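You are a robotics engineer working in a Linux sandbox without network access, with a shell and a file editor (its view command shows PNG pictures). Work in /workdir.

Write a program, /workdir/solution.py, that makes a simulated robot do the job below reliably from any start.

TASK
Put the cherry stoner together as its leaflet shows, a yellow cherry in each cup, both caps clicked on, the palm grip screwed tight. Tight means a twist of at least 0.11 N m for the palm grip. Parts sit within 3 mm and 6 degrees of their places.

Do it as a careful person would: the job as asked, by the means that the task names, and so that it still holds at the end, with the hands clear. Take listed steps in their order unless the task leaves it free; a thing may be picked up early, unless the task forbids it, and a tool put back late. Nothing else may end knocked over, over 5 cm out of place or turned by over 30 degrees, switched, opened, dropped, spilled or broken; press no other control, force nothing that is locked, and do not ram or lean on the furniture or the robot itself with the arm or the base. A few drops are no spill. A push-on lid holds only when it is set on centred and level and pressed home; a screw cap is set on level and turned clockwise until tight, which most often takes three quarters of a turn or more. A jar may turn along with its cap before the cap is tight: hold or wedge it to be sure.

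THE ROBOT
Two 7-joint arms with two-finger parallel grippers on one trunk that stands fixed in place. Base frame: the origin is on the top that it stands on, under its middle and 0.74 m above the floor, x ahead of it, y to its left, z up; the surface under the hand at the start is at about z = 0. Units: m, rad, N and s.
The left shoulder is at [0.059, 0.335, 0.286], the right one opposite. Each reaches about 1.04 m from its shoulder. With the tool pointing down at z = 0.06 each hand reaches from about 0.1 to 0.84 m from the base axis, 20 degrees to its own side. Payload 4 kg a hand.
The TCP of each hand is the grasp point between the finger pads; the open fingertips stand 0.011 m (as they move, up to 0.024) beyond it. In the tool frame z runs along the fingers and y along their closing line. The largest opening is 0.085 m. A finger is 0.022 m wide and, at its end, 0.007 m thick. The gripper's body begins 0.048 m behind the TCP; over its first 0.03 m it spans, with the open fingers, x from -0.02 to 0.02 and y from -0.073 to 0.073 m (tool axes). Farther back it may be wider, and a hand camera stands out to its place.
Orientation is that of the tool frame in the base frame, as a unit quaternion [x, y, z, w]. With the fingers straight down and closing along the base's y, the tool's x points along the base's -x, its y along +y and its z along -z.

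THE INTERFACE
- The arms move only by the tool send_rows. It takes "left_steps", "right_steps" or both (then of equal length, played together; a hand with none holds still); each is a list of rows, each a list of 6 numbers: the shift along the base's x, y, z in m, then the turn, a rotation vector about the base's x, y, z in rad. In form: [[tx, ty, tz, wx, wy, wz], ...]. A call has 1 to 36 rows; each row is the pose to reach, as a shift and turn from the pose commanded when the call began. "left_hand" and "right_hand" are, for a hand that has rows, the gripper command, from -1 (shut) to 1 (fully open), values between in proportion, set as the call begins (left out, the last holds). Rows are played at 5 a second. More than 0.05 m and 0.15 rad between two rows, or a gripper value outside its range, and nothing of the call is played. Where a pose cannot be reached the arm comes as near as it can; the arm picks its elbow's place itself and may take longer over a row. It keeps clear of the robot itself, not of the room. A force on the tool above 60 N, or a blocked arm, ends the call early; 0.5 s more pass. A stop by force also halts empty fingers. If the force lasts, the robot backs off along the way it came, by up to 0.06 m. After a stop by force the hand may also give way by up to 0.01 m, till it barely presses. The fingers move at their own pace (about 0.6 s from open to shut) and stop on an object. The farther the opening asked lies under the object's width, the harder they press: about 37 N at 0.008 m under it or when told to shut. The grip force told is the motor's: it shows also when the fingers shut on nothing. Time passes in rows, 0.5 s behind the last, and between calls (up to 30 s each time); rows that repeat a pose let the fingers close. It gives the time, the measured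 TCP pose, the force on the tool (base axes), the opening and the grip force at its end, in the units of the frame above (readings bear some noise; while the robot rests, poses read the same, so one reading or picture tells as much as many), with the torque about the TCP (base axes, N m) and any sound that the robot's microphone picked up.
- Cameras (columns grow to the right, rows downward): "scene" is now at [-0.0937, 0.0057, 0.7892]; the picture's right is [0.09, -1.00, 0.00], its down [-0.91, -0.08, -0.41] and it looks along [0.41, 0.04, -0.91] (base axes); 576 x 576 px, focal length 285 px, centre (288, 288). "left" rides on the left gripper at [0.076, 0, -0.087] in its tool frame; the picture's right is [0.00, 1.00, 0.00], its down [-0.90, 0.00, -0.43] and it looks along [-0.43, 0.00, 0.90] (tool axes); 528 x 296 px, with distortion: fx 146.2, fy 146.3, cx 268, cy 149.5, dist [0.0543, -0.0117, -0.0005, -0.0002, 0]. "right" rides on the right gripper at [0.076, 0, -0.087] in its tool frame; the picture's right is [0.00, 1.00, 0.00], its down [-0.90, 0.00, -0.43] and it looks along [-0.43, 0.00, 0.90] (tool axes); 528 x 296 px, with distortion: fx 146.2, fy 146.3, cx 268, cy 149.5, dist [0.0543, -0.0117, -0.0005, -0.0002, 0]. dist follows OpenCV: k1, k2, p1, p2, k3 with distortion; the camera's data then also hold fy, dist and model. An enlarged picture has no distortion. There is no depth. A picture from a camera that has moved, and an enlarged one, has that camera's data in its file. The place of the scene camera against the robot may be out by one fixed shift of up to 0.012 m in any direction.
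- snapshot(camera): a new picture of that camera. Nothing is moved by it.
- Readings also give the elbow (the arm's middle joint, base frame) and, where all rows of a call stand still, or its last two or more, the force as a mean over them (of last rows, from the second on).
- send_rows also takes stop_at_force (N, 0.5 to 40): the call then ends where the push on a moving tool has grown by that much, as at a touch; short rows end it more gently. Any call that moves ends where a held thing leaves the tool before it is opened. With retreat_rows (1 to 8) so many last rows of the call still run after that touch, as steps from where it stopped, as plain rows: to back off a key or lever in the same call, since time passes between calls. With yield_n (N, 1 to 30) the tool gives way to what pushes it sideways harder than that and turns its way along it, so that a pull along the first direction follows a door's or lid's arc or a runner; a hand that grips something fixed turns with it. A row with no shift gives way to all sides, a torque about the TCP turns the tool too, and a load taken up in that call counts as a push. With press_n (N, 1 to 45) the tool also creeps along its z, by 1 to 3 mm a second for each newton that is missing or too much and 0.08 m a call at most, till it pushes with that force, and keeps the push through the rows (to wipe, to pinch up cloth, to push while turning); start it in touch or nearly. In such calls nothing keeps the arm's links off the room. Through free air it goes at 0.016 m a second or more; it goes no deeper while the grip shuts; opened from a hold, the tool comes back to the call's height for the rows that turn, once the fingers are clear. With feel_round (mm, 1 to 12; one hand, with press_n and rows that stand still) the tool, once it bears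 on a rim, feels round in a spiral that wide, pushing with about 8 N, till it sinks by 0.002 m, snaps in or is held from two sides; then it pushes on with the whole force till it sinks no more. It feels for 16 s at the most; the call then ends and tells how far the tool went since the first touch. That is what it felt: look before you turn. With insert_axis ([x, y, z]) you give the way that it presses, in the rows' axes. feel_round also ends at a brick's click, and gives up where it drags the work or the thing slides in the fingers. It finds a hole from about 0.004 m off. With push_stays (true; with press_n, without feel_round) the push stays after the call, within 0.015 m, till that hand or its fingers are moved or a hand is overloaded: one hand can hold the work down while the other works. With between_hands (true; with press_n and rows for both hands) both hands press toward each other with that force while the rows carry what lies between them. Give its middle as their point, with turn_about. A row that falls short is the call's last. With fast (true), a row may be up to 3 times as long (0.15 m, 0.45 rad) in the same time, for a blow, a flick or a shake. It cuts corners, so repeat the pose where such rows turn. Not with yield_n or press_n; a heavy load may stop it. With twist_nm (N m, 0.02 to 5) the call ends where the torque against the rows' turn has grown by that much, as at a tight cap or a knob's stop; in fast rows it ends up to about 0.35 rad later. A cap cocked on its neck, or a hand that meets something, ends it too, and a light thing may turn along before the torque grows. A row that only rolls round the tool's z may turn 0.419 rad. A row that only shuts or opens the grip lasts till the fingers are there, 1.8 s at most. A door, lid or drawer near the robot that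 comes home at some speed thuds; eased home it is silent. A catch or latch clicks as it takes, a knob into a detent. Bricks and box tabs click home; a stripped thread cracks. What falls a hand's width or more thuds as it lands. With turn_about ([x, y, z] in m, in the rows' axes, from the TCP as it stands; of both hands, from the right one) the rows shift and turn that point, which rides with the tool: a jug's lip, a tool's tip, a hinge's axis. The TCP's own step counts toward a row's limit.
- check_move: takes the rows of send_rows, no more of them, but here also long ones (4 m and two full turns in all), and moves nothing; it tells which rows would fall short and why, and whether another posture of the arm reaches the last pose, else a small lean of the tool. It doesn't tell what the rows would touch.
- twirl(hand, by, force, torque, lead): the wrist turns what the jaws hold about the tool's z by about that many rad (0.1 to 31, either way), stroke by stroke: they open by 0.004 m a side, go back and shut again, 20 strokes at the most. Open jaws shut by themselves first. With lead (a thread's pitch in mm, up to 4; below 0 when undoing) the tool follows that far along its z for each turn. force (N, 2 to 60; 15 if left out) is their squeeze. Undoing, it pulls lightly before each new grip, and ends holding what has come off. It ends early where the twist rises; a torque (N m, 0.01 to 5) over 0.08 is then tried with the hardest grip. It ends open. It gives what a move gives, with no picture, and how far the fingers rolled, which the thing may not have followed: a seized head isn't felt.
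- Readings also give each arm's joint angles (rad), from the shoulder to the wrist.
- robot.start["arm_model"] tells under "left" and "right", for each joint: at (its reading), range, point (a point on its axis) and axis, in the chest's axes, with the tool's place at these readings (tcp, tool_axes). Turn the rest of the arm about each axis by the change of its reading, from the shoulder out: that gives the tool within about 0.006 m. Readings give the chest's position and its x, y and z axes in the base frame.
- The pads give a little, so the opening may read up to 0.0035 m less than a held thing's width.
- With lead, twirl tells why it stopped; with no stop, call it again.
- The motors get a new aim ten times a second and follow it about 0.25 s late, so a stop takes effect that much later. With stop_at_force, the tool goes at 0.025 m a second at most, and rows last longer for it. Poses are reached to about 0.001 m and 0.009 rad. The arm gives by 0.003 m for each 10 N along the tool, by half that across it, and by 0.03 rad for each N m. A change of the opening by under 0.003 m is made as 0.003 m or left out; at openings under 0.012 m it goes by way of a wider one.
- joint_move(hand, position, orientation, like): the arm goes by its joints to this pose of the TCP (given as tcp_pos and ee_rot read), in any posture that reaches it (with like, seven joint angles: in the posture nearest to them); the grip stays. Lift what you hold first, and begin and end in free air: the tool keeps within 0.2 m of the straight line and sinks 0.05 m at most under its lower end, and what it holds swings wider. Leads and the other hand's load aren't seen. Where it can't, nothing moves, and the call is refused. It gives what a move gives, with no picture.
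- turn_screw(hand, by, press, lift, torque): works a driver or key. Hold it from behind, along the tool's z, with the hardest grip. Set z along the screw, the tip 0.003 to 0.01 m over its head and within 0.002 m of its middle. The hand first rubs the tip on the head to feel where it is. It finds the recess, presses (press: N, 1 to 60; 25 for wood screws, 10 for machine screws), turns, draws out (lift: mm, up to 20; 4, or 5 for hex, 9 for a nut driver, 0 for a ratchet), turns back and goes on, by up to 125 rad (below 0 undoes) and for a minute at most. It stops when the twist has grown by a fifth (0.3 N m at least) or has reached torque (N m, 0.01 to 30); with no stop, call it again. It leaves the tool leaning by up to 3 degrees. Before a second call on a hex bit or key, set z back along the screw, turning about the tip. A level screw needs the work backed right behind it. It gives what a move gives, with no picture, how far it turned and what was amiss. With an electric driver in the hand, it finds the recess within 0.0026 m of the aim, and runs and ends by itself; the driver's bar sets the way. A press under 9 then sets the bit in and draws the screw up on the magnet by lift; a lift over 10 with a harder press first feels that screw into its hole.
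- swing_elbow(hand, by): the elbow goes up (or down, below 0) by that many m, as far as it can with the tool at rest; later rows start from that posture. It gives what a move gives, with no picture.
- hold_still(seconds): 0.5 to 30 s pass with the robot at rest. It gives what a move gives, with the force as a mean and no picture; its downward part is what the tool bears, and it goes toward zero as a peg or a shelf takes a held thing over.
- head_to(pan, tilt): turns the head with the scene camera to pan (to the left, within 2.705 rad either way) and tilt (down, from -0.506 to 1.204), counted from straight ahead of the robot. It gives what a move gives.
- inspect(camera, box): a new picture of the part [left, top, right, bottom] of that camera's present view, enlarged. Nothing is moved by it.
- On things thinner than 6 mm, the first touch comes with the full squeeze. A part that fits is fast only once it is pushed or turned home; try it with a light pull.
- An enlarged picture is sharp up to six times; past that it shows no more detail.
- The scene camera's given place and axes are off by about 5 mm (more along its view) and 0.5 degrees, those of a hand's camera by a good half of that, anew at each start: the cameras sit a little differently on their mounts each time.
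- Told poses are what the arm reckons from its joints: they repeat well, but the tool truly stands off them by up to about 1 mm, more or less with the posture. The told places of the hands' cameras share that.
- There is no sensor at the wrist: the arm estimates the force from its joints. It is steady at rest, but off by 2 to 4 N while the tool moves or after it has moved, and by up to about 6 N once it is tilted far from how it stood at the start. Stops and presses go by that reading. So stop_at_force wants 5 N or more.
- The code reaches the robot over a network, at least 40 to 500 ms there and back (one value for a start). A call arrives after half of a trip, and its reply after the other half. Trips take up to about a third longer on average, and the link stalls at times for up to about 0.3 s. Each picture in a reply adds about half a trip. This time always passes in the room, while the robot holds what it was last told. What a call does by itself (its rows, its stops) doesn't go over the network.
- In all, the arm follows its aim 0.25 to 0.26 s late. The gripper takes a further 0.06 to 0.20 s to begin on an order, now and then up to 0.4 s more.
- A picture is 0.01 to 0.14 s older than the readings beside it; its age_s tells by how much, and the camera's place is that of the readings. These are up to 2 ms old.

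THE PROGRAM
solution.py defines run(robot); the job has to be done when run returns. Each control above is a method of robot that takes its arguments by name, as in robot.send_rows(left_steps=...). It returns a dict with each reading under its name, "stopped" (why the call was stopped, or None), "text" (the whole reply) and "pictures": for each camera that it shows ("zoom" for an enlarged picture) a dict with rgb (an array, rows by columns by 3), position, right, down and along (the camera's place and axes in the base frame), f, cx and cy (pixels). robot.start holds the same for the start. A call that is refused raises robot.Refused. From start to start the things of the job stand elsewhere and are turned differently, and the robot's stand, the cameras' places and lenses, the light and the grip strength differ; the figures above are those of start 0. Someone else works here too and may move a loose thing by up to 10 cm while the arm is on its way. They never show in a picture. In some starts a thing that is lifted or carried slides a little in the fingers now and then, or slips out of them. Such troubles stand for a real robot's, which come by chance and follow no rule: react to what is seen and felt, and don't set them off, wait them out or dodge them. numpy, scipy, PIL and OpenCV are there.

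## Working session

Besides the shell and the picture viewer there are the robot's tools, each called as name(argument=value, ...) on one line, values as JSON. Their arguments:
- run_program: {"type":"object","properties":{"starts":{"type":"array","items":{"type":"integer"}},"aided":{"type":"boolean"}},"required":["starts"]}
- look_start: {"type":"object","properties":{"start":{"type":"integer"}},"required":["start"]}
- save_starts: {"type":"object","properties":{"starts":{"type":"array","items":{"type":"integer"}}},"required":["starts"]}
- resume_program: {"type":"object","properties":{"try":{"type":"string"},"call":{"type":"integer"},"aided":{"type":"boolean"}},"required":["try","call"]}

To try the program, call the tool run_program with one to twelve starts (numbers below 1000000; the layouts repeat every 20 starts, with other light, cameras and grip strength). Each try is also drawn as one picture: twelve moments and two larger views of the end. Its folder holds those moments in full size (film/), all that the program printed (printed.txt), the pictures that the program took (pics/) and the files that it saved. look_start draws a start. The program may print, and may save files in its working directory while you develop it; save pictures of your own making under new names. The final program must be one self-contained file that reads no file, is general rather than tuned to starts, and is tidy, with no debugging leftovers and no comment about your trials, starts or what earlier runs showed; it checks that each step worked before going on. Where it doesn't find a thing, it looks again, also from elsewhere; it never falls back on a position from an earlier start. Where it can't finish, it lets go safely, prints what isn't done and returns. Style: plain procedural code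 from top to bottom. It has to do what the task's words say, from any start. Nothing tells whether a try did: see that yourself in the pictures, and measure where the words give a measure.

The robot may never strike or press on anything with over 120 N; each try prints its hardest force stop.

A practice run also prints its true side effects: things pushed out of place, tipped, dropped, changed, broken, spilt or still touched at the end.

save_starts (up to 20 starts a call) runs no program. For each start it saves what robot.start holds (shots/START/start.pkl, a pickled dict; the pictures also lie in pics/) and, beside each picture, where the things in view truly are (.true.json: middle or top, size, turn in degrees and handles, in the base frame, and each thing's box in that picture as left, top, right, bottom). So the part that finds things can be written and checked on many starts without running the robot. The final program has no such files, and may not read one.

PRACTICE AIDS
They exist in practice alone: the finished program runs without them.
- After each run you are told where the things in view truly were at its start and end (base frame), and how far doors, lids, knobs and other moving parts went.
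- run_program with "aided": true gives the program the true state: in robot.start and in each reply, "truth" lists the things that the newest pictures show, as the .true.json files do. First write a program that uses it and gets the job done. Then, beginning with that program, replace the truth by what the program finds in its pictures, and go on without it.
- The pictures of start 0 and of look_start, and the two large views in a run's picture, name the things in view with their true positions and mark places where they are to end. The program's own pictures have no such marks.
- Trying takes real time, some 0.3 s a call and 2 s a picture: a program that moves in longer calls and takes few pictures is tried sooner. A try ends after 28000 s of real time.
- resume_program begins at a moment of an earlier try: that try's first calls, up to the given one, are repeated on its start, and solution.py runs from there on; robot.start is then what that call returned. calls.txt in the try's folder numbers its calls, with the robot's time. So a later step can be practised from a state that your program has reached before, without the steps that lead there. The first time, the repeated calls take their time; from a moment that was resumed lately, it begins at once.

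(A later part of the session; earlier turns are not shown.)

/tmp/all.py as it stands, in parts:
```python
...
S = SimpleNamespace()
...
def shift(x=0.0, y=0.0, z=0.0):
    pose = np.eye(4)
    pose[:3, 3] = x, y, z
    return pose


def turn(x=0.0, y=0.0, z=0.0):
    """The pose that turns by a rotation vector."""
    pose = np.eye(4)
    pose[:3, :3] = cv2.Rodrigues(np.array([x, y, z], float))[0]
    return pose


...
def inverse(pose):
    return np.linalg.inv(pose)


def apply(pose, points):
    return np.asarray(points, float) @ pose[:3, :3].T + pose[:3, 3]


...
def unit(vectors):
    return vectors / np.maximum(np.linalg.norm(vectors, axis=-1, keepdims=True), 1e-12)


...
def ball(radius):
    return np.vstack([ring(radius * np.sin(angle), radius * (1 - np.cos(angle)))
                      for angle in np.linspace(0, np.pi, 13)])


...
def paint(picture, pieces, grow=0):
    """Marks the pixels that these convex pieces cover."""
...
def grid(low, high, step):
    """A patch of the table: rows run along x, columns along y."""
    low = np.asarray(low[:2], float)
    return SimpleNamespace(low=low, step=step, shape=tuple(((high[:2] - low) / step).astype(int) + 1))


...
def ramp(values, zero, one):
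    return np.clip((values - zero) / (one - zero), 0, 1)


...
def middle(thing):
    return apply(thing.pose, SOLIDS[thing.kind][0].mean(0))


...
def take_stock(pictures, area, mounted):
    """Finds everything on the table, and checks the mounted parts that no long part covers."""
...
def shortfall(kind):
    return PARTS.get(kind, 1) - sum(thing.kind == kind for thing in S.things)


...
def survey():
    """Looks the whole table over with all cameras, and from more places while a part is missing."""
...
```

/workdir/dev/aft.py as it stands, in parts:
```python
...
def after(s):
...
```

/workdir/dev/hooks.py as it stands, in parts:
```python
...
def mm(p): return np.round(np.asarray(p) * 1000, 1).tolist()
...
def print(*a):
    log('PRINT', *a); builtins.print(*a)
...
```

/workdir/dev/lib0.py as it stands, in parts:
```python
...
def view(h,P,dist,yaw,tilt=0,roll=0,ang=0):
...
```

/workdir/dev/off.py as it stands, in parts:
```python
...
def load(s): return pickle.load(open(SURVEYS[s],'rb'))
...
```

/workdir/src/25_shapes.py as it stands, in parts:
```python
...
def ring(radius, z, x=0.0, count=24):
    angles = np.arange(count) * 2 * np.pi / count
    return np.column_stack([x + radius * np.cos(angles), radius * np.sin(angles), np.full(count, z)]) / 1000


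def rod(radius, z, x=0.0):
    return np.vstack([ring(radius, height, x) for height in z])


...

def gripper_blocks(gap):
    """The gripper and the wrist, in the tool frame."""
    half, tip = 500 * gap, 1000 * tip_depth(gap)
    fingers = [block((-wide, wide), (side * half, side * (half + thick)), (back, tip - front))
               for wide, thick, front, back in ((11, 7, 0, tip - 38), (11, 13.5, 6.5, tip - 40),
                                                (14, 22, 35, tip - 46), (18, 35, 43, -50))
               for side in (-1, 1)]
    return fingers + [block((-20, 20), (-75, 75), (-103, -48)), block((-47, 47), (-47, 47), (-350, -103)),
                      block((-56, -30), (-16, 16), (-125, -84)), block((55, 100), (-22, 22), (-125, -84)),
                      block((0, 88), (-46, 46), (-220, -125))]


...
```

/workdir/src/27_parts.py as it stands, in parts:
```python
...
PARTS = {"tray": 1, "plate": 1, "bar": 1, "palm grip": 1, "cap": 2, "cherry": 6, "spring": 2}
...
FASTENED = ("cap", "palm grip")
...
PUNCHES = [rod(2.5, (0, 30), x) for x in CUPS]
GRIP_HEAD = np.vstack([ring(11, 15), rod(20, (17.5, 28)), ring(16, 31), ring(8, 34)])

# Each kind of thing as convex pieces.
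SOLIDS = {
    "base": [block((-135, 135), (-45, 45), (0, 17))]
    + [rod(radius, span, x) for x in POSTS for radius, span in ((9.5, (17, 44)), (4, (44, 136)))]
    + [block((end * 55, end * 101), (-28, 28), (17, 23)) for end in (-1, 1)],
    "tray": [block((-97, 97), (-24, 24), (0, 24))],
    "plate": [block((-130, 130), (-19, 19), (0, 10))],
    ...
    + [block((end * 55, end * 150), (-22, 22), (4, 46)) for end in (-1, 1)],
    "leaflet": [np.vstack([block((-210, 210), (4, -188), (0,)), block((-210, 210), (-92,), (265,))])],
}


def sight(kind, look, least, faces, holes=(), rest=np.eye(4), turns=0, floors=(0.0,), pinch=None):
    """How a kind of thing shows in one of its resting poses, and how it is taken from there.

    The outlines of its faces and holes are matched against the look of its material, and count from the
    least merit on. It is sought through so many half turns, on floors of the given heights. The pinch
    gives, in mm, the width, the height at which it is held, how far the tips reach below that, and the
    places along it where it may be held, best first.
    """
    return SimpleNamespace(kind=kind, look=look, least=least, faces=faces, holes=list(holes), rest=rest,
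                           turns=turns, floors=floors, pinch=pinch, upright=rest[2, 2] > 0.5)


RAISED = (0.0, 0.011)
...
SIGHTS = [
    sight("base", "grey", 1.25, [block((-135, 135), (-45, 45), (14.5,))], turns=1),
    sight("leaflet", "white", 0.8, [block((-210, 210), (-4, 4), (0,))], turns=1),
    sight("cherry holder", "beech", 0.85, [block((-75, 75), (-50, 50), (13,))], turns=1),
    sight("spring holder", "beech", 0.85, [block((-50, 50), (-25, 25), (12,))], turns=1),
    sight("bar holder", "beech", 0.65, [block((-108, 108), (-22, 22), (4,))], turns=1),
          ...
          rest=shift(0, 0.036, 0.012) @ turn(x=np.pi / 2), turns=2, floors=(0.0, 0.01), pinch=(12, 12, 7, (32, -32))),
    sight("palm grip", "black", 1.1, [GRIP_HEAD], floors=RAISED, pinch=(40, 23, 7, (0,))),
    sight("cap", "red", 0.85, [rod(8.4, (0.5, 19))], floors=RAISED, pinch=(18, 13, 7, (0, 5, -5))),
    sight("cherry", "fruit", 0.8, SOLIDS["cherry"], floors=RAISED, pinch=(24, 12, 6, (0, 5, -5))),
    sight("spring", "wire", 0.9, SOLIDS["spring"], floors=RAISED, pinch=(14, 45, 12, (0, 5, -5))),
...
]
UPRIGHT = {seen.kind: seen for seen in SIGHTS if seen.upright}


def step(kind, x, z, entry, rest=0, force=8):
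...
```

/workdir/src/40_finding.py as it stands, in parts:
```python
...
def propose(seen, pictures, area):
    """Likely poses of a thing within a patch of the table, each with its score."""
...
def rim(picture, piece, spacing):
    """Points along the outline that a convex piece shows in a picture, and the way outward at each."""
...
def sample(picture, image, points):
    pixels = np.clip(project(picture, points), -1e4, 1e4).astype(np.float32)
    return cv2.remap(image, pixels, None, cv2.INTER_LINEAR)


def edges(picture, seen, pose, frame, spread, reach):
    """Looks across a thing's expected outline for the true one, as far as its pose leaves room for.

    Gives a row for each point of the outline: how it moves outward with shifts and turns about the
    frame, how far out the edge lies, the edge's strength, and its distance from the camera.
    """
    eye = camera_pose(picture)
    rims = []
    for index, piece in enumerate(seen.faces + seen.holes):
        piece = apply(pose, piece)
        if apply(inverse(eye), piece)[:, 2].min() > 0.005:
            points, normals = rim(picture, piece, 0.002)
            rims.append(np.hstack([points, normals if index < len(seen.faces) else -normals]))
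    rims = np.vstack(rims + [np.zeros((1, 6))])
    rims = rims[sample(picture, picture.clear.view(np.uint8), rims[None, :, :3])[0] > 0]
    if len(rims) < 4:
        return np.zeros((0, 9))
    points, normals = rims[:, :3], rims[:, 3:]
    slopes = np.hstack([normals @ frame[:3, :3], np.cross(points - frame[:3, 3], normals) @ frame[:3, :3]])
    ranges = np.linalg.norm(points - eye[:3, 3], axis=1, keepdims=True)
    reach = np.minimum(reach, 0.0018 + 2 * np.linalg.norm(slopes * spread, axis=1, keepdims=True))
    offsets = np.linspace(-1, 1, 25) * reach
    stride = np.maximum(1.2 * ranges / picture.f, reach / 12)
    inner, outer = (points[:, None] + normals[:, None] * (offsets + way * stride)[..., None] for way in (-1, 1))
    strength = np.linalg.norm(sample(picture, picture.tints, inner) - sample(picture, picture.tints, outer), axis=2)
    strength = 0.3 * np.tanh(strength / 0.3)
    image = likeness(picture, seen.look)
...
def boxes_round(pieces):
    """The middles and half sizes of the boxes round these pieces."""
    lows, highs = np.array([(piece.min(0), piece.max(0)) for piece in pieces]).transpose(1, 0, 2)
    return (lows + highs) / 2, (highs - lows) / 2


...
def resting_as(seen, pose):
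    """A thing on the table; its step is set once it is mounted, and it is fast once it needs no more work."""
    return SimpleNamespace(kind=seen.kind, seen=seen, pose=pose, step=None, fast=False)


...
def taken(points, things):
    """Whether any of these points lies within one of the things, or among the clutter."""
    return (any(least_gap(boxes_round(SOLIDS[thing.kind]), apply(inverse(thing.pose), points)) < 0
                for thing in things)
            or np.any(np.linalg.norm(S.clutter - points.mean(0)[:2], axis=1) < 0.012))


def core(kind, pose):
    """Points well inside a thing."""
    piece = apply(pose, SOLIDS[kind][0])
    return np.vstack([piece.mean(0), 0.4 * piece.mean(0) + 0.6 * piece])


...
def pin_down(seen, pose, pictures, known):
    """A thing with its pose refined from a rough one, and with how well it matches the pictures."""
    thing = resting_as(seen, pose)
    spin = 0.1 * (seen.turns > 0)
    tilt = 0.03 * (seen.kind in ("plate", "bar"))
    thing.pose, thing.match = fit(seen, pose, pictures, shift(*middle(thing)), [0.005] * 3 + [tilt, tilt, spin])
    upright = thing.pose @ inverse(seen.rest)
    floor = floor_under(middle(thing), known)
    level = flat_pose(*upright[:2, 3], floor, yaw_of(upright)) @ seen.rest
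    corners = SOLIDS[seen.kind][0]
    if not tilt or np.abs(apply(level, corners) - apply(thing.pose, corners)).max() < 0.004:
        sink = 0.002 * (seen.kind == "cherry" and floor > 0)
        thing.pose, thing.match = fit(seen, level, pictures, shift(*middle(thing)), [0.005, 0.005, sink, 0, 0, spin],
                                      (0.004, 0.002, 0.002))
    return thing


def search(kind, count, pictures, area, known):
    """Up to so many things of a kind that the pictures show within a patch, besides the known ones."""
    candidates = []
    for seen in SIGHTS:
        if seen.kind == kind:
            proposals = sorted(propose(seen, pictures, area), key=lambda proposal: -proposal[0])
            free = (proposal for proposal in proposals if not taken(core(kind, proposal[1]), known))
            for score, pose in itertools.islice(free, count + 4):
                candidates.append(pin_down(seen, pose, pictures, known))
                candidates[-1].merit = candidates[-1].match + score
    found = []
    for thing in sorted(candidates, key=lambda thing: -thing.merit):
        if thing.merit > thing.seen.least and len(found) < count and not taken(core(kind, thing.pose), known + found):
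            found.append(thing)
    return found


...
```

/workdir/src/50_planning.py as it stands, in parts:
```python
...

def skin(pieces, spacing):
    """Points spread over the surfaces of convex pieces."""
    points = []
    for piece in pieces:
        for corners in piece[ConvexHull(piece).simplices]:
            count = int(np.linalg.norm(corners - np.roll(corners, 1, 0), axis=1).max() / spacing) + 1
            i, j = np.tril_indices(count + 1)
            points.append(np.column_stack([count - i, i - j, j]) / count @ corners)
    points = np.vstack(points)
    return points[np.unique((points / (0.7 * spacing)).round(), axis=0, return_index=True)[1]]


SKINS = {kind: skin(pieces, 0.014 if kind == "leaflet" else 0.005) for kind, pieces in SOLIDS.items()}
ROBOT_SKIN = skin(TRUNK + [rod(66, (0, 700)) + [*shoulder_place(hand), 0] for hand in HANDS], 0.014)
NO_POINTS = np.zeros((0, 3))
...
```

View /tmp/a.png

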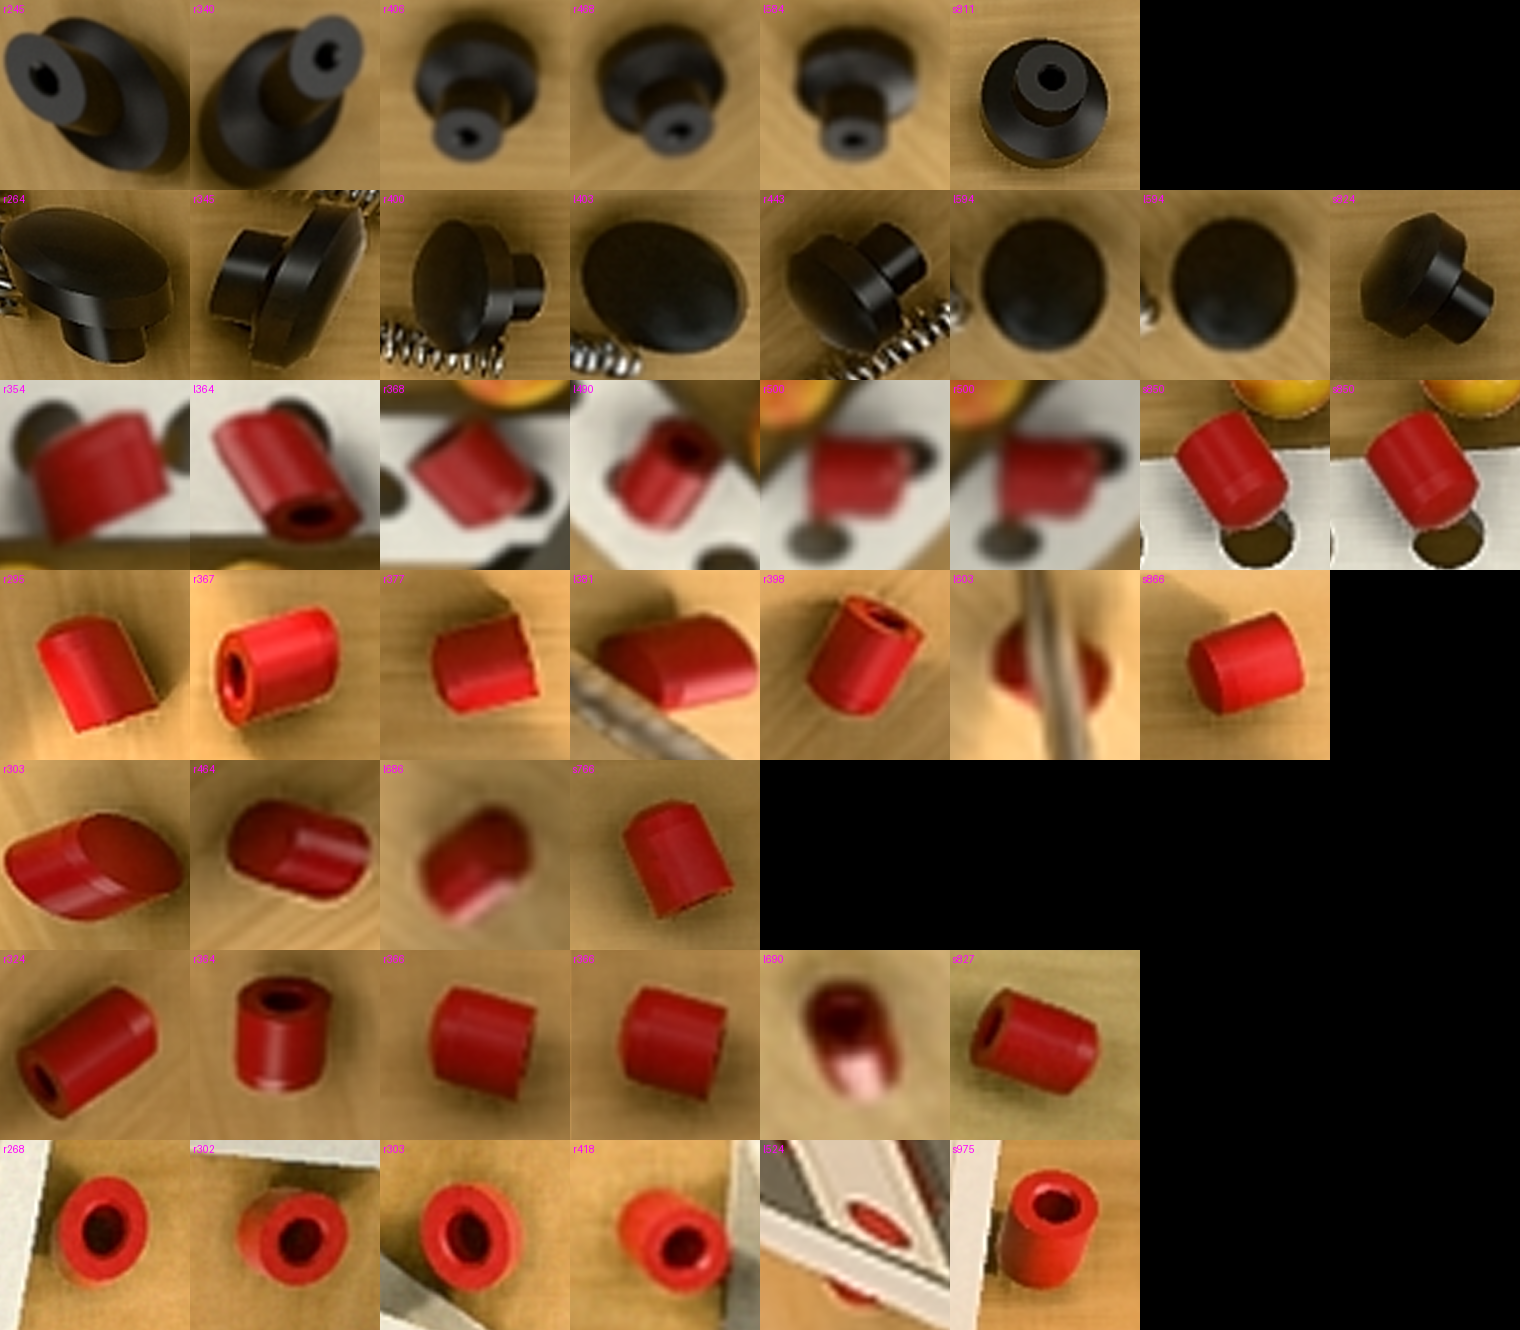

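```bash
cd /workdir && cat > /tmp/ed.py <<'E'
def sub(f,a,b,n=1):
    f='/workdir/'+f; s=open(f).read(); assert s.count(a)>=1,(f,a); open(f,'w').write(s.replace(a,b) if n==0 else s.replace(a,b,n))
def between(f,a,b,new):
    f='/workdir/'+f; s=open(f).read(); i=s.index(a); j=s.index(b,i) if b else len(s); open(f,'w').write(s[:i]+new+s[j:])
E
python3 - <<'E'
exec(open('/tmp/ed.py').read())
sub('src/27_parts.py','rod(20, (17.5, 28))','rod(20, (20, 28.5))')
sub('src/27_parts.py','''
# Each kind''','''CAP_FACES = [rod(8.4, (0.5, 19))]

# Each kind''')
between('src/27_parts.py','''    sight("palm grip", "black"''','''    sight("cherry", "fruit"''','''    sight("palm grip", "black", 1.1, SOLIDS["palm grip"], floors=RAISED, pinch=(40, 23, 7, (0,))),
    sight("palm grip", "black", 1.1, SOLIDS["palm grip"], rest=shift(-0.021, 0, 0.01) @ turn(y=1.1), turns=2,
          floors=RAISED, pinch=(40, 21, 8, (0,))),
    sight("palm grip", "black", 1.1, SOLIDS["palm grip"], rest=shift(z=0.034) @ turn(y=np.pi), floors=RAISED,
          pinch=(40, 11, 7, (0,))),
    sight("cap", "red", 0.85, CAP_FACES, floors=RAISED, pinch=(18, 13, 7, (0, 5, -5))),
    sight("cap", "red", 0.85, CAP_FACES, rest=shift(-0.01, 0, 0.009) @ turn(y=np.pi / 2), turns=2, floors=RAISED,
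          pinch=(18, 9, 6, (4.5,))),
    sight("cap", "red", 0.85, CAP_FACES, rest=shift(z=0.02) @ turn(y=np.pi), floors=RAISED, pinch=(18, 13, 6, (3, -3))),
''')
sub('src/27_parts.py','upright=rest[2, 2] > 0.5)','upright=rest[2, 2] > 0.9)')
sub('src/27_parts.py','''UPRIGHT = {seen.kind: seen for seen in SIGHTS if seen.upright}
''','''UPRIGHT = {seen.kind: seen for seen in SIGHTS if seen.upright}
LYING = {seen.kind: seen for seen in SIGHTS if abs(seen.rest[2, 2]) < 0.9}
''')
# outline points hidden inside another face do not count
sub('src/40_finding.py','''    rims = []
    for index, piece in enumerate(seen.faces + seen.holes):
        piece = apply(pose, piece)
        if apply(inverse(eye), piece)[:, 2].min() > 0.005:
            points, normals = rim(picture, piece, 0.002)
            rims.append(np.hstack([points, normals if index < len(seen.faces) else -normals]))
    rims = np.vstack(rims + [np.zeros((1, 6))])
    rims = rims[sample(picture, picture.clear.view(np.uint8), rims[None, :, :3])[0] > 0]
''','''    rims = []
    for index, piece in enumerate(seen.faces + seen.holes):
        piece = apply(pose, piece)
        if apply(inverse(eye), piece)[:, 2].min() > 0.005:
            points, normals = rim(picture, piece, 0.002)
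            rims.append(np.hstack([points, normals if index < len(seen.faces) else -normals]))
    rims = np.vstack(rims + [np.zeros((1, 6))])
    rims = rims[marked(picture, picture.clear, rims[:, :3])]
    if len(seen.faces) > 1 and len(rims):
        whole = paint(picture, [apply(pose, face) for face in seen.faces])
        rims = rims[~marked(picture, whole, rims[:, :3] + 0.002 * rims[:, 3:])]
''')
sub('src/40_finding.py','''def edges(''','''def marked(picture, mask, points):
    return sample(picture, mask.view(np.uint8), points[None])[0] > 0


def edges(''')
sub('src/40_finding.py','''    thing = resting_as(seen, pose)
    spin = 0.1 * (seen.turns > 0)
''','''    thing = resting_as(seen, pose)
    pictures = [picture for picture in pictures
                if marked(picture, picture.clear, apply(pose, SKINS[seen.kind][::5])).any()]
    spin = (seen.turns > 0) * (0.3 if seen.kind in FASTENED else 0.1)
''')
between('src/40_finding.py','def search(','    found = []','''def bore_evidence(pose, pictures):
    """How well a cap's pose agrees with the dark bore showing at its open end, and not at the other."""
    evidence, weight = 0.0, 0.3
    for picture, (z, sign) in itertools.product(pictures, ((0, 1), (19, -1))):
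        points = apply(pose, np.vstack([ring(1.5, z, count=8), ring(7, z, count=8)]))
        facing = sign * unit(points[0] - picture.told[:3, 3]) @ pose[:3, 2]
        if facing > 0.3 and marked(picture, picture.clear, points).all():
            redness = sample(picture, picture.tints, points[None])[0] @ [1, 1, 0]
            evidence += facing * sign * (ramp(redness[8:].mean() - redness[:8].mean(), 0.1, 0.5) - 0.5)
            weight += facing
    return evidence / weight


def search(kind, count, pictures, area, known):
    """Up to so many things of a kind that the pictures show within a patch, besides the known ones."""
    candidates = []
    for seen in (seen for seen in SIGHTS if seen.kind == kind):
        proposals = sorted(propose(seen, pictures, area), key=lambda proposal: -proposal[0])
        free = (proposal for proposal in proposals if not taken(core(kind, proposal[1]), known))
        yaws = np.arange(8) * np.pi / 4 if seen.turns and kind in FASTENED else [0]
        for (score, pose), yaw in itertools.product(itertools.islice(free, count + 4), yaws):
            if score + 1 > seen.least:
                thing = pin_down(seen, pose @ inverse(seen.rest) @ turn(z=yaw) @ seen.rest, pictures, known)
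                thing.merit = thing.match + score + (0.5 * bore_evidence(thing.pose, pictures) if kind == "cap" else 0)
                candidates.append(thing)
''')
# skins move up to the parts
s=open('/workdir/src/50_planning.py').read()
i=s.index('def skin('); j=s.index('SKINS = ')
sk=s[i:j]; open('/workdir/src/50_planning.py','w').write(s[:i]+s[j:])
sub('src/25_shapes.py','def gripper_blocks',sk+'def gripper_blocks')
line='SKINS = {kind: skin(pieces, 0.014 if kind == "leaflet" else 0.005) for kind, pieces in SOLIDS.items()}\n'
sub('src/50_planning.py','\n\n'+line,'')
sub('src/27_parts.py','''265,))])],
}
''','''265,))])],
}
'''+line)
E
head -12 src/50_planning.py; cat dev/det.py dev/detall.sh
cat > dev/detaft.py <<'E'
exec(open('/workdir/dev/aft.py').read())
NAMES = {'stone tray': 'tray', 'cup plate': 'plate', 'yellow cherry': 'cherry', 'return spring': 'spring', 'punch bar': 'bar', 'post cap': 'cap', 'palm grip': 'palm grip', 'stoner base': 'base'}
for s in map(int,sys.argv[1:]):
    pics,T=after(s); S.things=[]; S.base_yaw=np.pi/2; S.last_kind=None
    t0=time.time(); take_stock(pics,grid([-0.04,-0.62],np.array([0.76,0.56]),0.002),[])
    print(s,'%.0fs'%(time.time()-t0),'missing',[k for k in PARTS if shortfall(k)])
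    for t in S.things:
        if t.kind not in PARTS: continue
        c=apply(t.pose,boxes_round([np.vstack(SOLIDS[t.kind])])[0][0]); L=[x for x in T if NAMES.get(x['name'])==t.kind]
        x=min(L,key=lambda x:np.linalg.norm(c-x['centre'])) if L else None
        tilt=np.degrees(np.arccos(np.clip(t.pose[2,2],-1,1)))
        if x is None or t.kind in FASTENED or np.linalg.norm(c-x['centre'])>0.004 or t.kind!='cherry' and (tilt>5 or x['tilt']>5):
            print('   ',t.kind,mm(c),'tilt %.0f'%tilt,'axis %.0f'%np.degrees(np.arctan2(t.pose[1,2],t.pose[0,2])),'merit %.2f match %.2f'%(t.merit,t.match),x and ('err',mm(c-x['centre']),x['tilt'],x['yaw']))
    pickle.dump((S.things,S.clutter),open('/tmp/things%d.pkl'%s,'wb'))
E
(OMP_NUM_THREADS=1 python3 dev/detaft.py 20 21 25 > /tmp/o1 2>&1 & OMP_NUM_THREADS=1 python3 dev/detaft.py 27 28 31 > /tmp/o2 2>&1; wait); cat /tmp/o1 /tmp/o2
```

```text
# ---------------------------------------------------------------- planning

HOVER = 0.07
ROOMY = 0.02
ROBOT_SKIN = skin(TRUNK + [rod(66, (0, 700)) + [*shoulder_place(hand), 0] for hand in HANDS], 0.014)
NO_POINTS = np.zeros((0, 3))


def obstacles(but=None):
    """Points on everything that stands on the table, but for one thing."""
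    points = [apply(thing.pose, SKINS[thing.kind]) for thing in S.things if thing is not but]
    points += [np.column_stack([S.clutter, np.full(len(S.clutter), height)]) for height in (0.02, 0.06, 0.1, 0.13)]
exec(open('/workdir/dev/off.py').read())
A=grid(np.array([0.0,-0.6]),np.array([0.75,0.65]),0.002)
def centre(kind,pose):
    p=np.vstack(SOLIDS[kind]); return apply(pose,(p.min(0)+p.max(0))/2)
for s in map(int,sys.argv[1:]):
    P=sum(survey(s),[]); S.clutter=np.zeros((0,2)); known=[]; out=[]; t0=time.time()
    for k in ('base','tray','plate','leaflet','bar','clutter','cherry holder','spring holder','bar holder','palm grip','cap','cherry','spring'):
        if k=='clutter':
            S.clutter=find_clutter(P,A,known); out.append('clutter %d y%s'%(len(S.clutter),mm(np.percentile(S.clutter[:,1],[0,100])) if len(S.clutter) else '')); continue
        if k=='bar holder' and [t for t in known if t.kind=='bar' and t.pose[2,2]>.9]: continue
        T=[t for t in TRUTH[s%20] if t['kind']=={'palm grip':'grip'}.get(k,k)]
        n=PARTS.get(k,1); F=search(k,n+1,P,A,known); known+=F[:n]; o=[]
        for i,f in enumerate(F):
            c=centre(k,f.pose); e=min([(c-t['centre']) for t in T]+[np.ones(3)],key=np.linalg.norm); d=np.linalg.norm(e)*1000
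            o.append(('x' if i>=n else '')+'%d'%(f.merit*100)+('L' if f.pose[2,2]<.5 else '')+('' if i>=n and d>10 or d<2.5 or not T else '(%.0f %.0f %.0f)'%tuple(e*1000) if d<20 else '(@%d,%d)'%tuple(c[:2]*1000)))
        out.append(k[:2]+k.split()[-1][:1]+' '+' '.join(o)+(' MISSING' if len(F)<n else ''))
    print(s,'%.0fs'%(time.time()-t0),'; '.join(out),flush=True)
    pickle.dump((known,S.clutter),open(f'/tmp/world{s}.pkl','wb'))
export OMP_NUM_THREADS=1; cd /workdir; (python3 dev/det.py 20 21 22 23 24 25 26 27 28 29 > /tmp/o1 & python3 dev/det.py 30 31 32 33 34 35 36 37 38 39 46 > /tmp/o2; wait); cat /tmp/o1 /tmp/o2
20 25s missing []
    bar [431.2, -8.8, 12.0] tilt 90 axis 178 merit 1.51 match 0.93 ('err', [-0.8, 0.2, 0.0], 90, 88.0)
    palm grip [177.6, -125.9, 17.0] tilt 180 axis -170 merit 1.37 match 0.91 ('err', [0.6, 0.1, -0.0], 180, -166.0)
    cap [263.1, -0.0, 19.0] tilt 90 axis -150 merit 1.92 match 0.89 ('err', [0.1, -0.0, 1.0], 90, -62.0)
    cap [498.9, -393.7, 10.0] tilt 0 axis 156 merit 1.79 match 0.90 ('err', [-0.1, 0.3, -0.0], 0, 9.0)
    spring [301.8, -105.4, 7.0] tilt 90 axis 97 merit 1.41 match 0.72 ('err', [-0.2, 0.6, -0.0], 90, 8.0)
21 23s missing ['palm grip']
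    cap [53.6, -195.7, 9.0] tilt 90 axis 19 merit 1.73 match 0.87 ('err', [-1.4, -2.7, 0.0], 90, 107.0)
    cap [268.3, -174.8, 9.0] tilt 90 axis 107 merit 1.72 match 0.86 ('err', [-0.7, -1.8, 0.0], 90, -164.0)
    spring [161.2, -100.4, 7.0] tilt 90 axis 79 merit 1.33 match 0.72 ('err', [-1.8, -1.4, -0.0], 90, -12.0)
    spring [303.1, -279.9, 7.0] tilt 90 axis 147 merit 1.32 match 0.75 ('err', [-0.9, -1.9, 0.0], 90, -123.0)
25 23s missing []
    palm grip [292.6, -260.9, 17.7] tilt 63 axis -156 merit 1.29 match 0.89 ('err', [0.6, 1.1, 0.7], 63, 67.0)
    cap [289.0, -328.7, 10.0] tilt 0 axis 64 merit 1.68 match 0.83 ('err', [0.0, 1.3, -0.0], 0, 54.0)
    cap [526.9, -233.9, 10.0] tilt 180 axis 22 merit 1.54 match 0.68 ('err', [0.9, 0.1, 0.0], 180, 0.0)
    spring [187.1, -232.3, 7.0] tilt 90 axis 65 merit 1.45 match 0.77 ('err', [-0.9, 2.7, -0.0], 90, 155.0)
27 24s missing []
    bar [473.7, 10.3, 24.5] tilt 91 axis 175 merit 1.24 match 0.89 ('err', [-0.3, -0.7, -0.5], 90, -95.0)
    palm grip [210.6, -305.4, 17.0] tilt 0 axis -102 merit 1.34 match 0.89 ('err', [-1.4, 0.6, -0.0], 0, -36.0)
    cap [493.5, -201.4, 10.0] tilt 0 axis -95 merit 1.83 match 0.89 ('err', [-1.5, -0.4, -0.0], 0, 102.0)
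    cap [323.6, -496.2, 10.0] tilt 0 axis 19 merit 1.74 match 0.89 ('err', [-2.4, -0.2, -0.0], 0, -65.0)
    spring [211.5, -375.9, 7.0] tilt 90 axis 105 merit 1.09 match 0.61 ('err', [-3.5, 0.1, 0.0], 90, -165.0)
28 25s missing ['spring']
    bar [478.9, -26.8, 24.0] tilt 7 axis 90 merit 1.11 match 0.69 ('err', [-0.1, -4.8, -17.0], 157, -111.0)
    palm grip [257.3, -368.2, 17.0] tilt 0 axis -143 merit 1.34 match 0.87 ('err', [1.3, -0.2, -0.0], 0, -164.0)
    cap [262.6, -229.8, 10.0] tilt 0 axis 56 merit 1.80 match 0.87 ('err', [0.6, -0.8, -0.0], 0, 25.0)
    cap [318.6, -216.7, 10.0] tilt 0 axis 37 merit 1.79 match 0.86 ('err', [0.6, -0.7, -0.0], 0, 37.0)
    spring [187.2, -114.3, 7.0] tilt 90 axis 41 merit 1.41 match 0.73 ('err', [0.2, -1.3, 0.0], 90, -49.0)
31 25s missing ['cherry']
    bar [430.1, -3.9, 10.2] tilt 78 axis 180 merit 1.15 match 0.81 ('err', [1.1, 1.1, 0.2], 71, -90.0)
    palm grip [335.2, -201.8, 17.0] tilt 180 axis 154 merit 1.42 match 0.93 ('err', [0.2, 1.2, -0.0], 180, 93.0)
    cap [252.4, -378.6, 9.0] tilt 90 axis -105 merit 1.79 match 0.85 ('err', [-0.6, 1.4, 0.0], 90, 165.0)
    cap [166.1, -340.6, 10.0] tilt 0 axis 139 merit 1.71 match 0.88 ('err', [0.1, 1.4, -0.0], 0, -127.0)
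    cherry [433.0, 185.8, 12.0] tilt 0 axis 67 merit 1.80 match 0.94 ('err', [156.0, 73.8, 0.0], 36, 151.0)
    spring [218.8, -157.3, 7.0] tilt 90 axis 5 merit 1.47 match 0.77 ('err', [-0.2, 0.7, 0.0], 90, 95.0)
```

```bash
cd /workdir && cat > /tmp/t.py <<'E'
exec(open('/workdir/dev/aft.py').read())
pics,T=after(21); S.things,S.clutter=pickle.load(open('/tmp/things21.pkl','rb'))
known=[t for t in S.things if t.kind not in('spring','cap','cherry')]
print([(t.kind,mm(t.pose[:3,3])) for t in known],len(S.clutter), np.linalg.norm(S.clutter-[.199,-.12],axis=1).min())
area=grid([0.1,-0.25],np.array([0.3,0.0]),0.002)
for seen in SIGHTS:
    if seen.kind=='palm grip':
        P=sorted(propose(seen,pics,area),key=lambda p:-p[0])[:3]
        print([(round(float(s),2),mm(p[:3,3]),taken(core('palm grip',p),known)) for s,p in P])
        s,p=P[0]
        for yaw in (np.arange(8)*np.pi/4 if seen.turns else [0]):
            t=pin_down(seen,p@inverse(seen.rest)@turn(z=yaw)@seen.rest,pics,known); print('   ',round(t.match,2),mm(middle(t)))
E
python3 /tmp/t.py
```

```text
[('base', [306.7, 28.9, 0.0]), ('tray', [382.3, 286.4, 0.0]), ('plate', [189.0, 67.2, -0.0]), ('leaflet', [485.7, -6.2, 0.0]), ('bar', [412.8, 9.4, 9.3]), ('cherry holder', [266.2, 288.9, -0.0]), ('spring holder', [378.4, -220.9, -0.0]), ('hidden bar holder', [412.8, 9.4, 0.0])] 183 0.2783540910423269
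[(0.22, [208.0, -120.0, 0.0], np.False_), (0.09, [170.0, -16.0, 0.0], np.False_)]
    0.47 [200.8, -121.1, 25.7]
[(0.23, [217.7, -114.8, 10.0], np.False_)]
    0.48 [194.0, -123.5, 21.7]
    0.44 [194.9, -125.0, 21.7]
    0.52 [202.1, -125.5, 21.7]
    0.59 [203.4, -121.4, 21.7]
    0.54 [202.5, -120.8, 21.7]
    0.77 [202.7, -114.6, 21.7]
    0.76 [201.8, -113.8, 21.7]
    0.45 [192.0, -117.9, 21.7]
[(0.3, [200.0, -120.0, 45.0], np.False_)]
    0.67 [197.4, -119.9, 8.3]
```

```bash
cd /workdir && python3 - <<'E'
exec(open('/tmp/ed.py').read())
between('src/40_finding.py','def search(','    found = []','''def guesses(kind, count, pictures, area, known):
    """The likeliest ways in which a kind of thing rests, as score, sight and pose.

    A stubby part is sought as a blob, and then tried in all of its resting poses.
    """
    def likeliest(seen):
        proposals = sorted(propose(seen, pictures, area), key=lambda proposal: -proposal[0])
        return itertools.islice((pair for pair in proposals if not taken(core(kind, pair[1]), known)), count)

    sights = [seen for seen in SIGHTS if seen.kind == kind]
    if kind not in FASTENED:
        return [(score, seen, pose) for seen in sights for score, pose in likeliest(seen)]
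    blob = sight(kind, sights[0].look, 0, [ball(sights[0].pinch[0] / 2 - 1)], floors=RAISED)
    return [(score, seen, pose @ turn(z=yaw) @ seen.rest) for score, pose in likeliest(blob)
            for seen in sights for yaw in np.arange(8 if seen.turns else 1) * np.pi / 4]


def search(kind, count, pictures, area, known):
    """Up to so many things of a kind that the pictures show within a patch, besides the known ones."""
    candidates = []
    for score, seen, pose in guesses(kind, count + 4, pictures, area, known):
        thing = pin_down(seen, pose, pictures, known)
        thing.merit = thing.match + score + (0.5 * bore_evidence(thing.pose, pictures) if kind == "cap" else 0)
        candidates.append(thing)
''')
sub('src/27_parts.py','shift(-0.021, 0, 0.01) @ turn(y=1.1)','shift(-0.019, 0, 0.01) @ turn(y=1.1)')
sub('src/27_parts.py','pinch=(40, 21, 8, (0,))','pinch=(40, 21, 8, (2,))')
E
cat > dev/detsm.py <<'E'
exec(open('/workdir/dev/aft.py').read())
for a in sys.argv[1:]:
    s=int(a[1:])
    if a[0]=='a': pics,T=after(s); S.things,S.clutter=pickle.load(open('/tmp/things%d.pkl'%s,'rb'))
    else: pics=sum(survey(s),[]); S.things,S.clutter=pickle.load(open('/tmp/world%d.pkl'%s,'rb'))
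    known=[t for t in S.things if t.kind not in('spring','cap','cherry','palm grip')]
    area=grid([-0.04,-0.62],np.array([0.76,0.56]),0.002); out=[]
    for kind in ('palm grip','cap'):
        t0=time.time(); C=[]
        for score, seen, pose in guesses(kind, PARTS[kind] + 4, pics, area, known):
            t = pin_down(seen, pose, pics, known); t.score=score; t.bore=0.5 * bore_evidence(t.pose, pics) if kind == "cap" else 0; t.merit=t.match+score+t.bore; C.append(t)
        C.sort(key=lambda t:-t.merit); F=[]
        for t in C:
            if not taken(core(kind,t.pose),known+F) and len(F)<=PARTS[kind]:
                F.append(t); tilt=lambda t:round(np.degrees(np.arccos(np.clip(t.pose[2,2],-1,1))))
                rival=[u for u in C if np.linalg.norm(middle(u)-middle(t))<0.025 and u.pose[:3,2]@t.pose[:3,2]<0.8]
                out.append('%s%s t%d %.2f(s%.2f)'%('x' if len(F)>PARTS[kind] else kind[0],[int(v) for v in mm(middle(t))[:2]],tilt(t),t.merit,t.score)+(' vs t%d %.2f'%(tilt(rival[0]),rival[0].merit) if rival and len(F)<=PARTS[kind] else ''))
        known+=F[:PARTS[kind]]
    print(a,'; '.join(out),flush=True)
E
ls /tmp/world*.pkl | wc -l; (OMP_NUM_THREADS=1 python3 dev/detsm.py a20 a21 a25 s20 s22 s23 s24 s26 s29 s30 > /tmp/o1 2>&1 & OMP_NUM_THREADS=1 python3 dev/detsm.py a27 a28 a31 s32 s33 s34 s35 s36 s37 s38 s39 > /tmp/o2 2>&1; wait); cat /tmp/o1 /tmp/o2
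```

```text
21
a20 p[177, -125] t180 1.38(s0.47) vs t63 0.99; x[587, -624] t63 0.75(s0.54); c[263, 0] t90 1.91(s0.80) vs t0 1.55; c[498, -393] t0 1.80(s0.66) vs t90 1.63; x[740, -373] t90 0.46(s0.08)
a21 p[202, -114] t63 1.20(s0.43) vs t180 1.10; x[255, -600] t0 0.78(s0.26); c[268, -174] t90 1.72(s0.76) vs t90 1.50; c[53, -195] t90 1.70(s0.62) vs t0 1.46; x[722, -118] t90 0.61(s0.21)
a25 p[285, -264] t63 1.51(s0.61) vs t63 1.22; x[586, -624] t63 0.70(s0.51); c[289, -328] t0 1.68(s0.62) vs t90 1.53; c[526, -233] t180 1.61(s0.75) vs t90 1.50; x[759, -132] t0 0.69(s0.18)
s20 p[148, -147] t0 1.51(s0.58) vs t63 1.28; x[587, -624] t63 0.77(s0.56); c[479, -298] t0 1.85(s0.73) vs t90 1.59; c[141, -27] t0 1.57(s0.50) vs t90 1.35; x[740, -373] t90 0.47(s0.09)
s22 p[322, -206] t0 1.62(s0.71) vs t63 1.33; x[588, -622] t63 0.71(s0.52); c[505, 32] t0 1.75(s0.67) vs t90 1.43; c[130, -169] t0 1.71(s0.56) vs t90 1.58; x[758, 17] t90 0.49(s0.18)
s23 p[111, -205] t0 1.36(s0.47) vs t63 1.10; x[579, -624] t63 0.79(s0.58); c[506, -270] t0 1.78(s0.73) vs t90 1.54; c[218, -226] t0 1.68(s0.59) vs t90 1.46; x[754, 18] t90 0.54(s0.21)
s24 p[582, -362] t0 1.62(s0.71) vs t63 1.40; x[590, -621] t63 0.71(s0.51); c[186, -183] t0 1.75(s0.59) vs t90 1.54; c[177, -118] t0 1.73(s0.59) vs t90 1.52; x[740, -375] t90 0.47(s0.10)
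s26 p[147, 69] t0 1.53(s0.61) vs t63 1.24; x[300, -524] t0 0.73(s0.25); c[319, -51] t0 1.78(s0.64) vs t90 1.32; c[89, 115] t0 1.67(s0.61) vs t90 1.55; x[760, 116] t0 0.45(s0.10)
s29 p[157, -225] t0 1.46(s0.54) vs t63 1.21; x[300, -553] t0 0.81(s0.37); c[274, -112] t0 1.74(s0.60) vs t90 1.45; c[257, -293] t0 1.73(s0.62) vs t90 1.47; x[690, -284] t0 0.49(s0.14)
s30 p[257, -103] t0 1.59(s0.68) vs t63 1.32; x[297, -522] t63 0.96(s0.34); c[514, -54] t0 1.85(s0.74) vs t90 1.60; c[548, -110] t0 1.82(s0.71) vs t90 1.61; x[744, -592] t90 0.53(s0.13)
a27 p[210, -305] t0 1.45(s0.56) vs t63 1.30; x[585, -618] t63 0.66(s0.46); c[493, -201] t0 1.85(s0.72) vs t90 1.63; c[323, -496] t0 1.78(s0.66) vs t90 1.51; x[744, -351] t0 0.44(s0.10)
a28 p[257, -368] t0 1.53(s0.66) vs t63 1.24; x[276, -573] t63 0.51(s0.20); c[262, -229] t0 1.77(s0.66) vs t90 1.53; c[318, -216] t0 1.76(s0.66) vs t90 1.48; x[737, -296] t0 0.49(s0.10)
a31 p[335, -201] t180 1.58(s0.65) vs t63 1.20; x[582, -628] t63 0.86(s0.60); c[252, -378] t90 1.82(s0.77) vs t0 1.54; c[166, -340] t0 1.69(s0.56) vs t90 1.45; x[260, -359] t90 0.52(s0.10)
s32 p[126, -75] t0 1.50(s0.59) vs t63 1.25; x[584, -622] t63 0.78(s0.59); c[403, -181] t0 1.88(s0.78) vs t90 1.56; c[256, -280] t0 1.79(s0.64) vs t90 1.50; x[745, -363] t90 0.52(s0.14)
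s33 p[97, -204] t0 1.38(s0.48) vs t63 1.09; x[650, -608] t63 0.59(s0.20); c[348, 195] t0 1.76(s0.68) vs t90 1.62; c[231, -313] t0 1.60(s0.63) vs t90 1.33; x[720, 449] t90 0.69(s0.24)
s34 p[232, -269] t0 1.50(s0.63) vs t63 1.32; x[580, -626] t63 0.64(s0.46); c[425, -74] t0 1.78(s0.69) vs t90 1.57; c[522, -47] t0 1.75(s0.66) vs t90 1.40; x[746, -359] t0 0.41(s0.09)
s35 p[131, -70] t0 1.40(s0.54) vs t63 1.18; x[249, -604] t63 0.74(s0.28); c[452, -112] t0 1.81(s0.72) vs t90 1.54; c[271, -145] t0 1.65(s0.58) vs t90 1.41; x[764, -72] t0 0.75(s0.24)
s36 p[177, -342] t0 1.36(s0.52) vs t63 1.18; x[580, -629] t63 0.55(s0.35); c[430, -355] t0 1.85(s0.74) vs t90 1.60; c[307, -248] t0 1.62(s0.63) vs t90 1.34; x[745, -374] t90 0.52(s0.10)
s37 p[197, -138] t0 1.39(s0.52) vs t63 1.20; x[587, -623] t63 0.73(s0.50); c[268, -381] t0 1.57(s0.58) vs t90 1.37; c[475, -144] t0 1.46(s0.51) vs t90 1.17
s38 p[411, -396] t0 1.61(s0.68) vs t63 1.42; x[484, -555] t63 0.56(s0.24); c[393, -170] t0 1.78(s0.70) vs t90 1.53; c[345, -181] t0 1.72(s0.68) vs t90 1.43; x[685, -136] t90 0.55(s0.18)
s39 p[127, -74] t0 1.41(s0.54) vs t63 1.23; x[294, -552] t63 0.84(s0.35); c[566, -271] t0 1.82(s0.68) vs t90 1.61; c[492, -243] t0 1.77(s0.69) vs t90 1.57; x[747, -297] t0 0.47(s0.09)
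```

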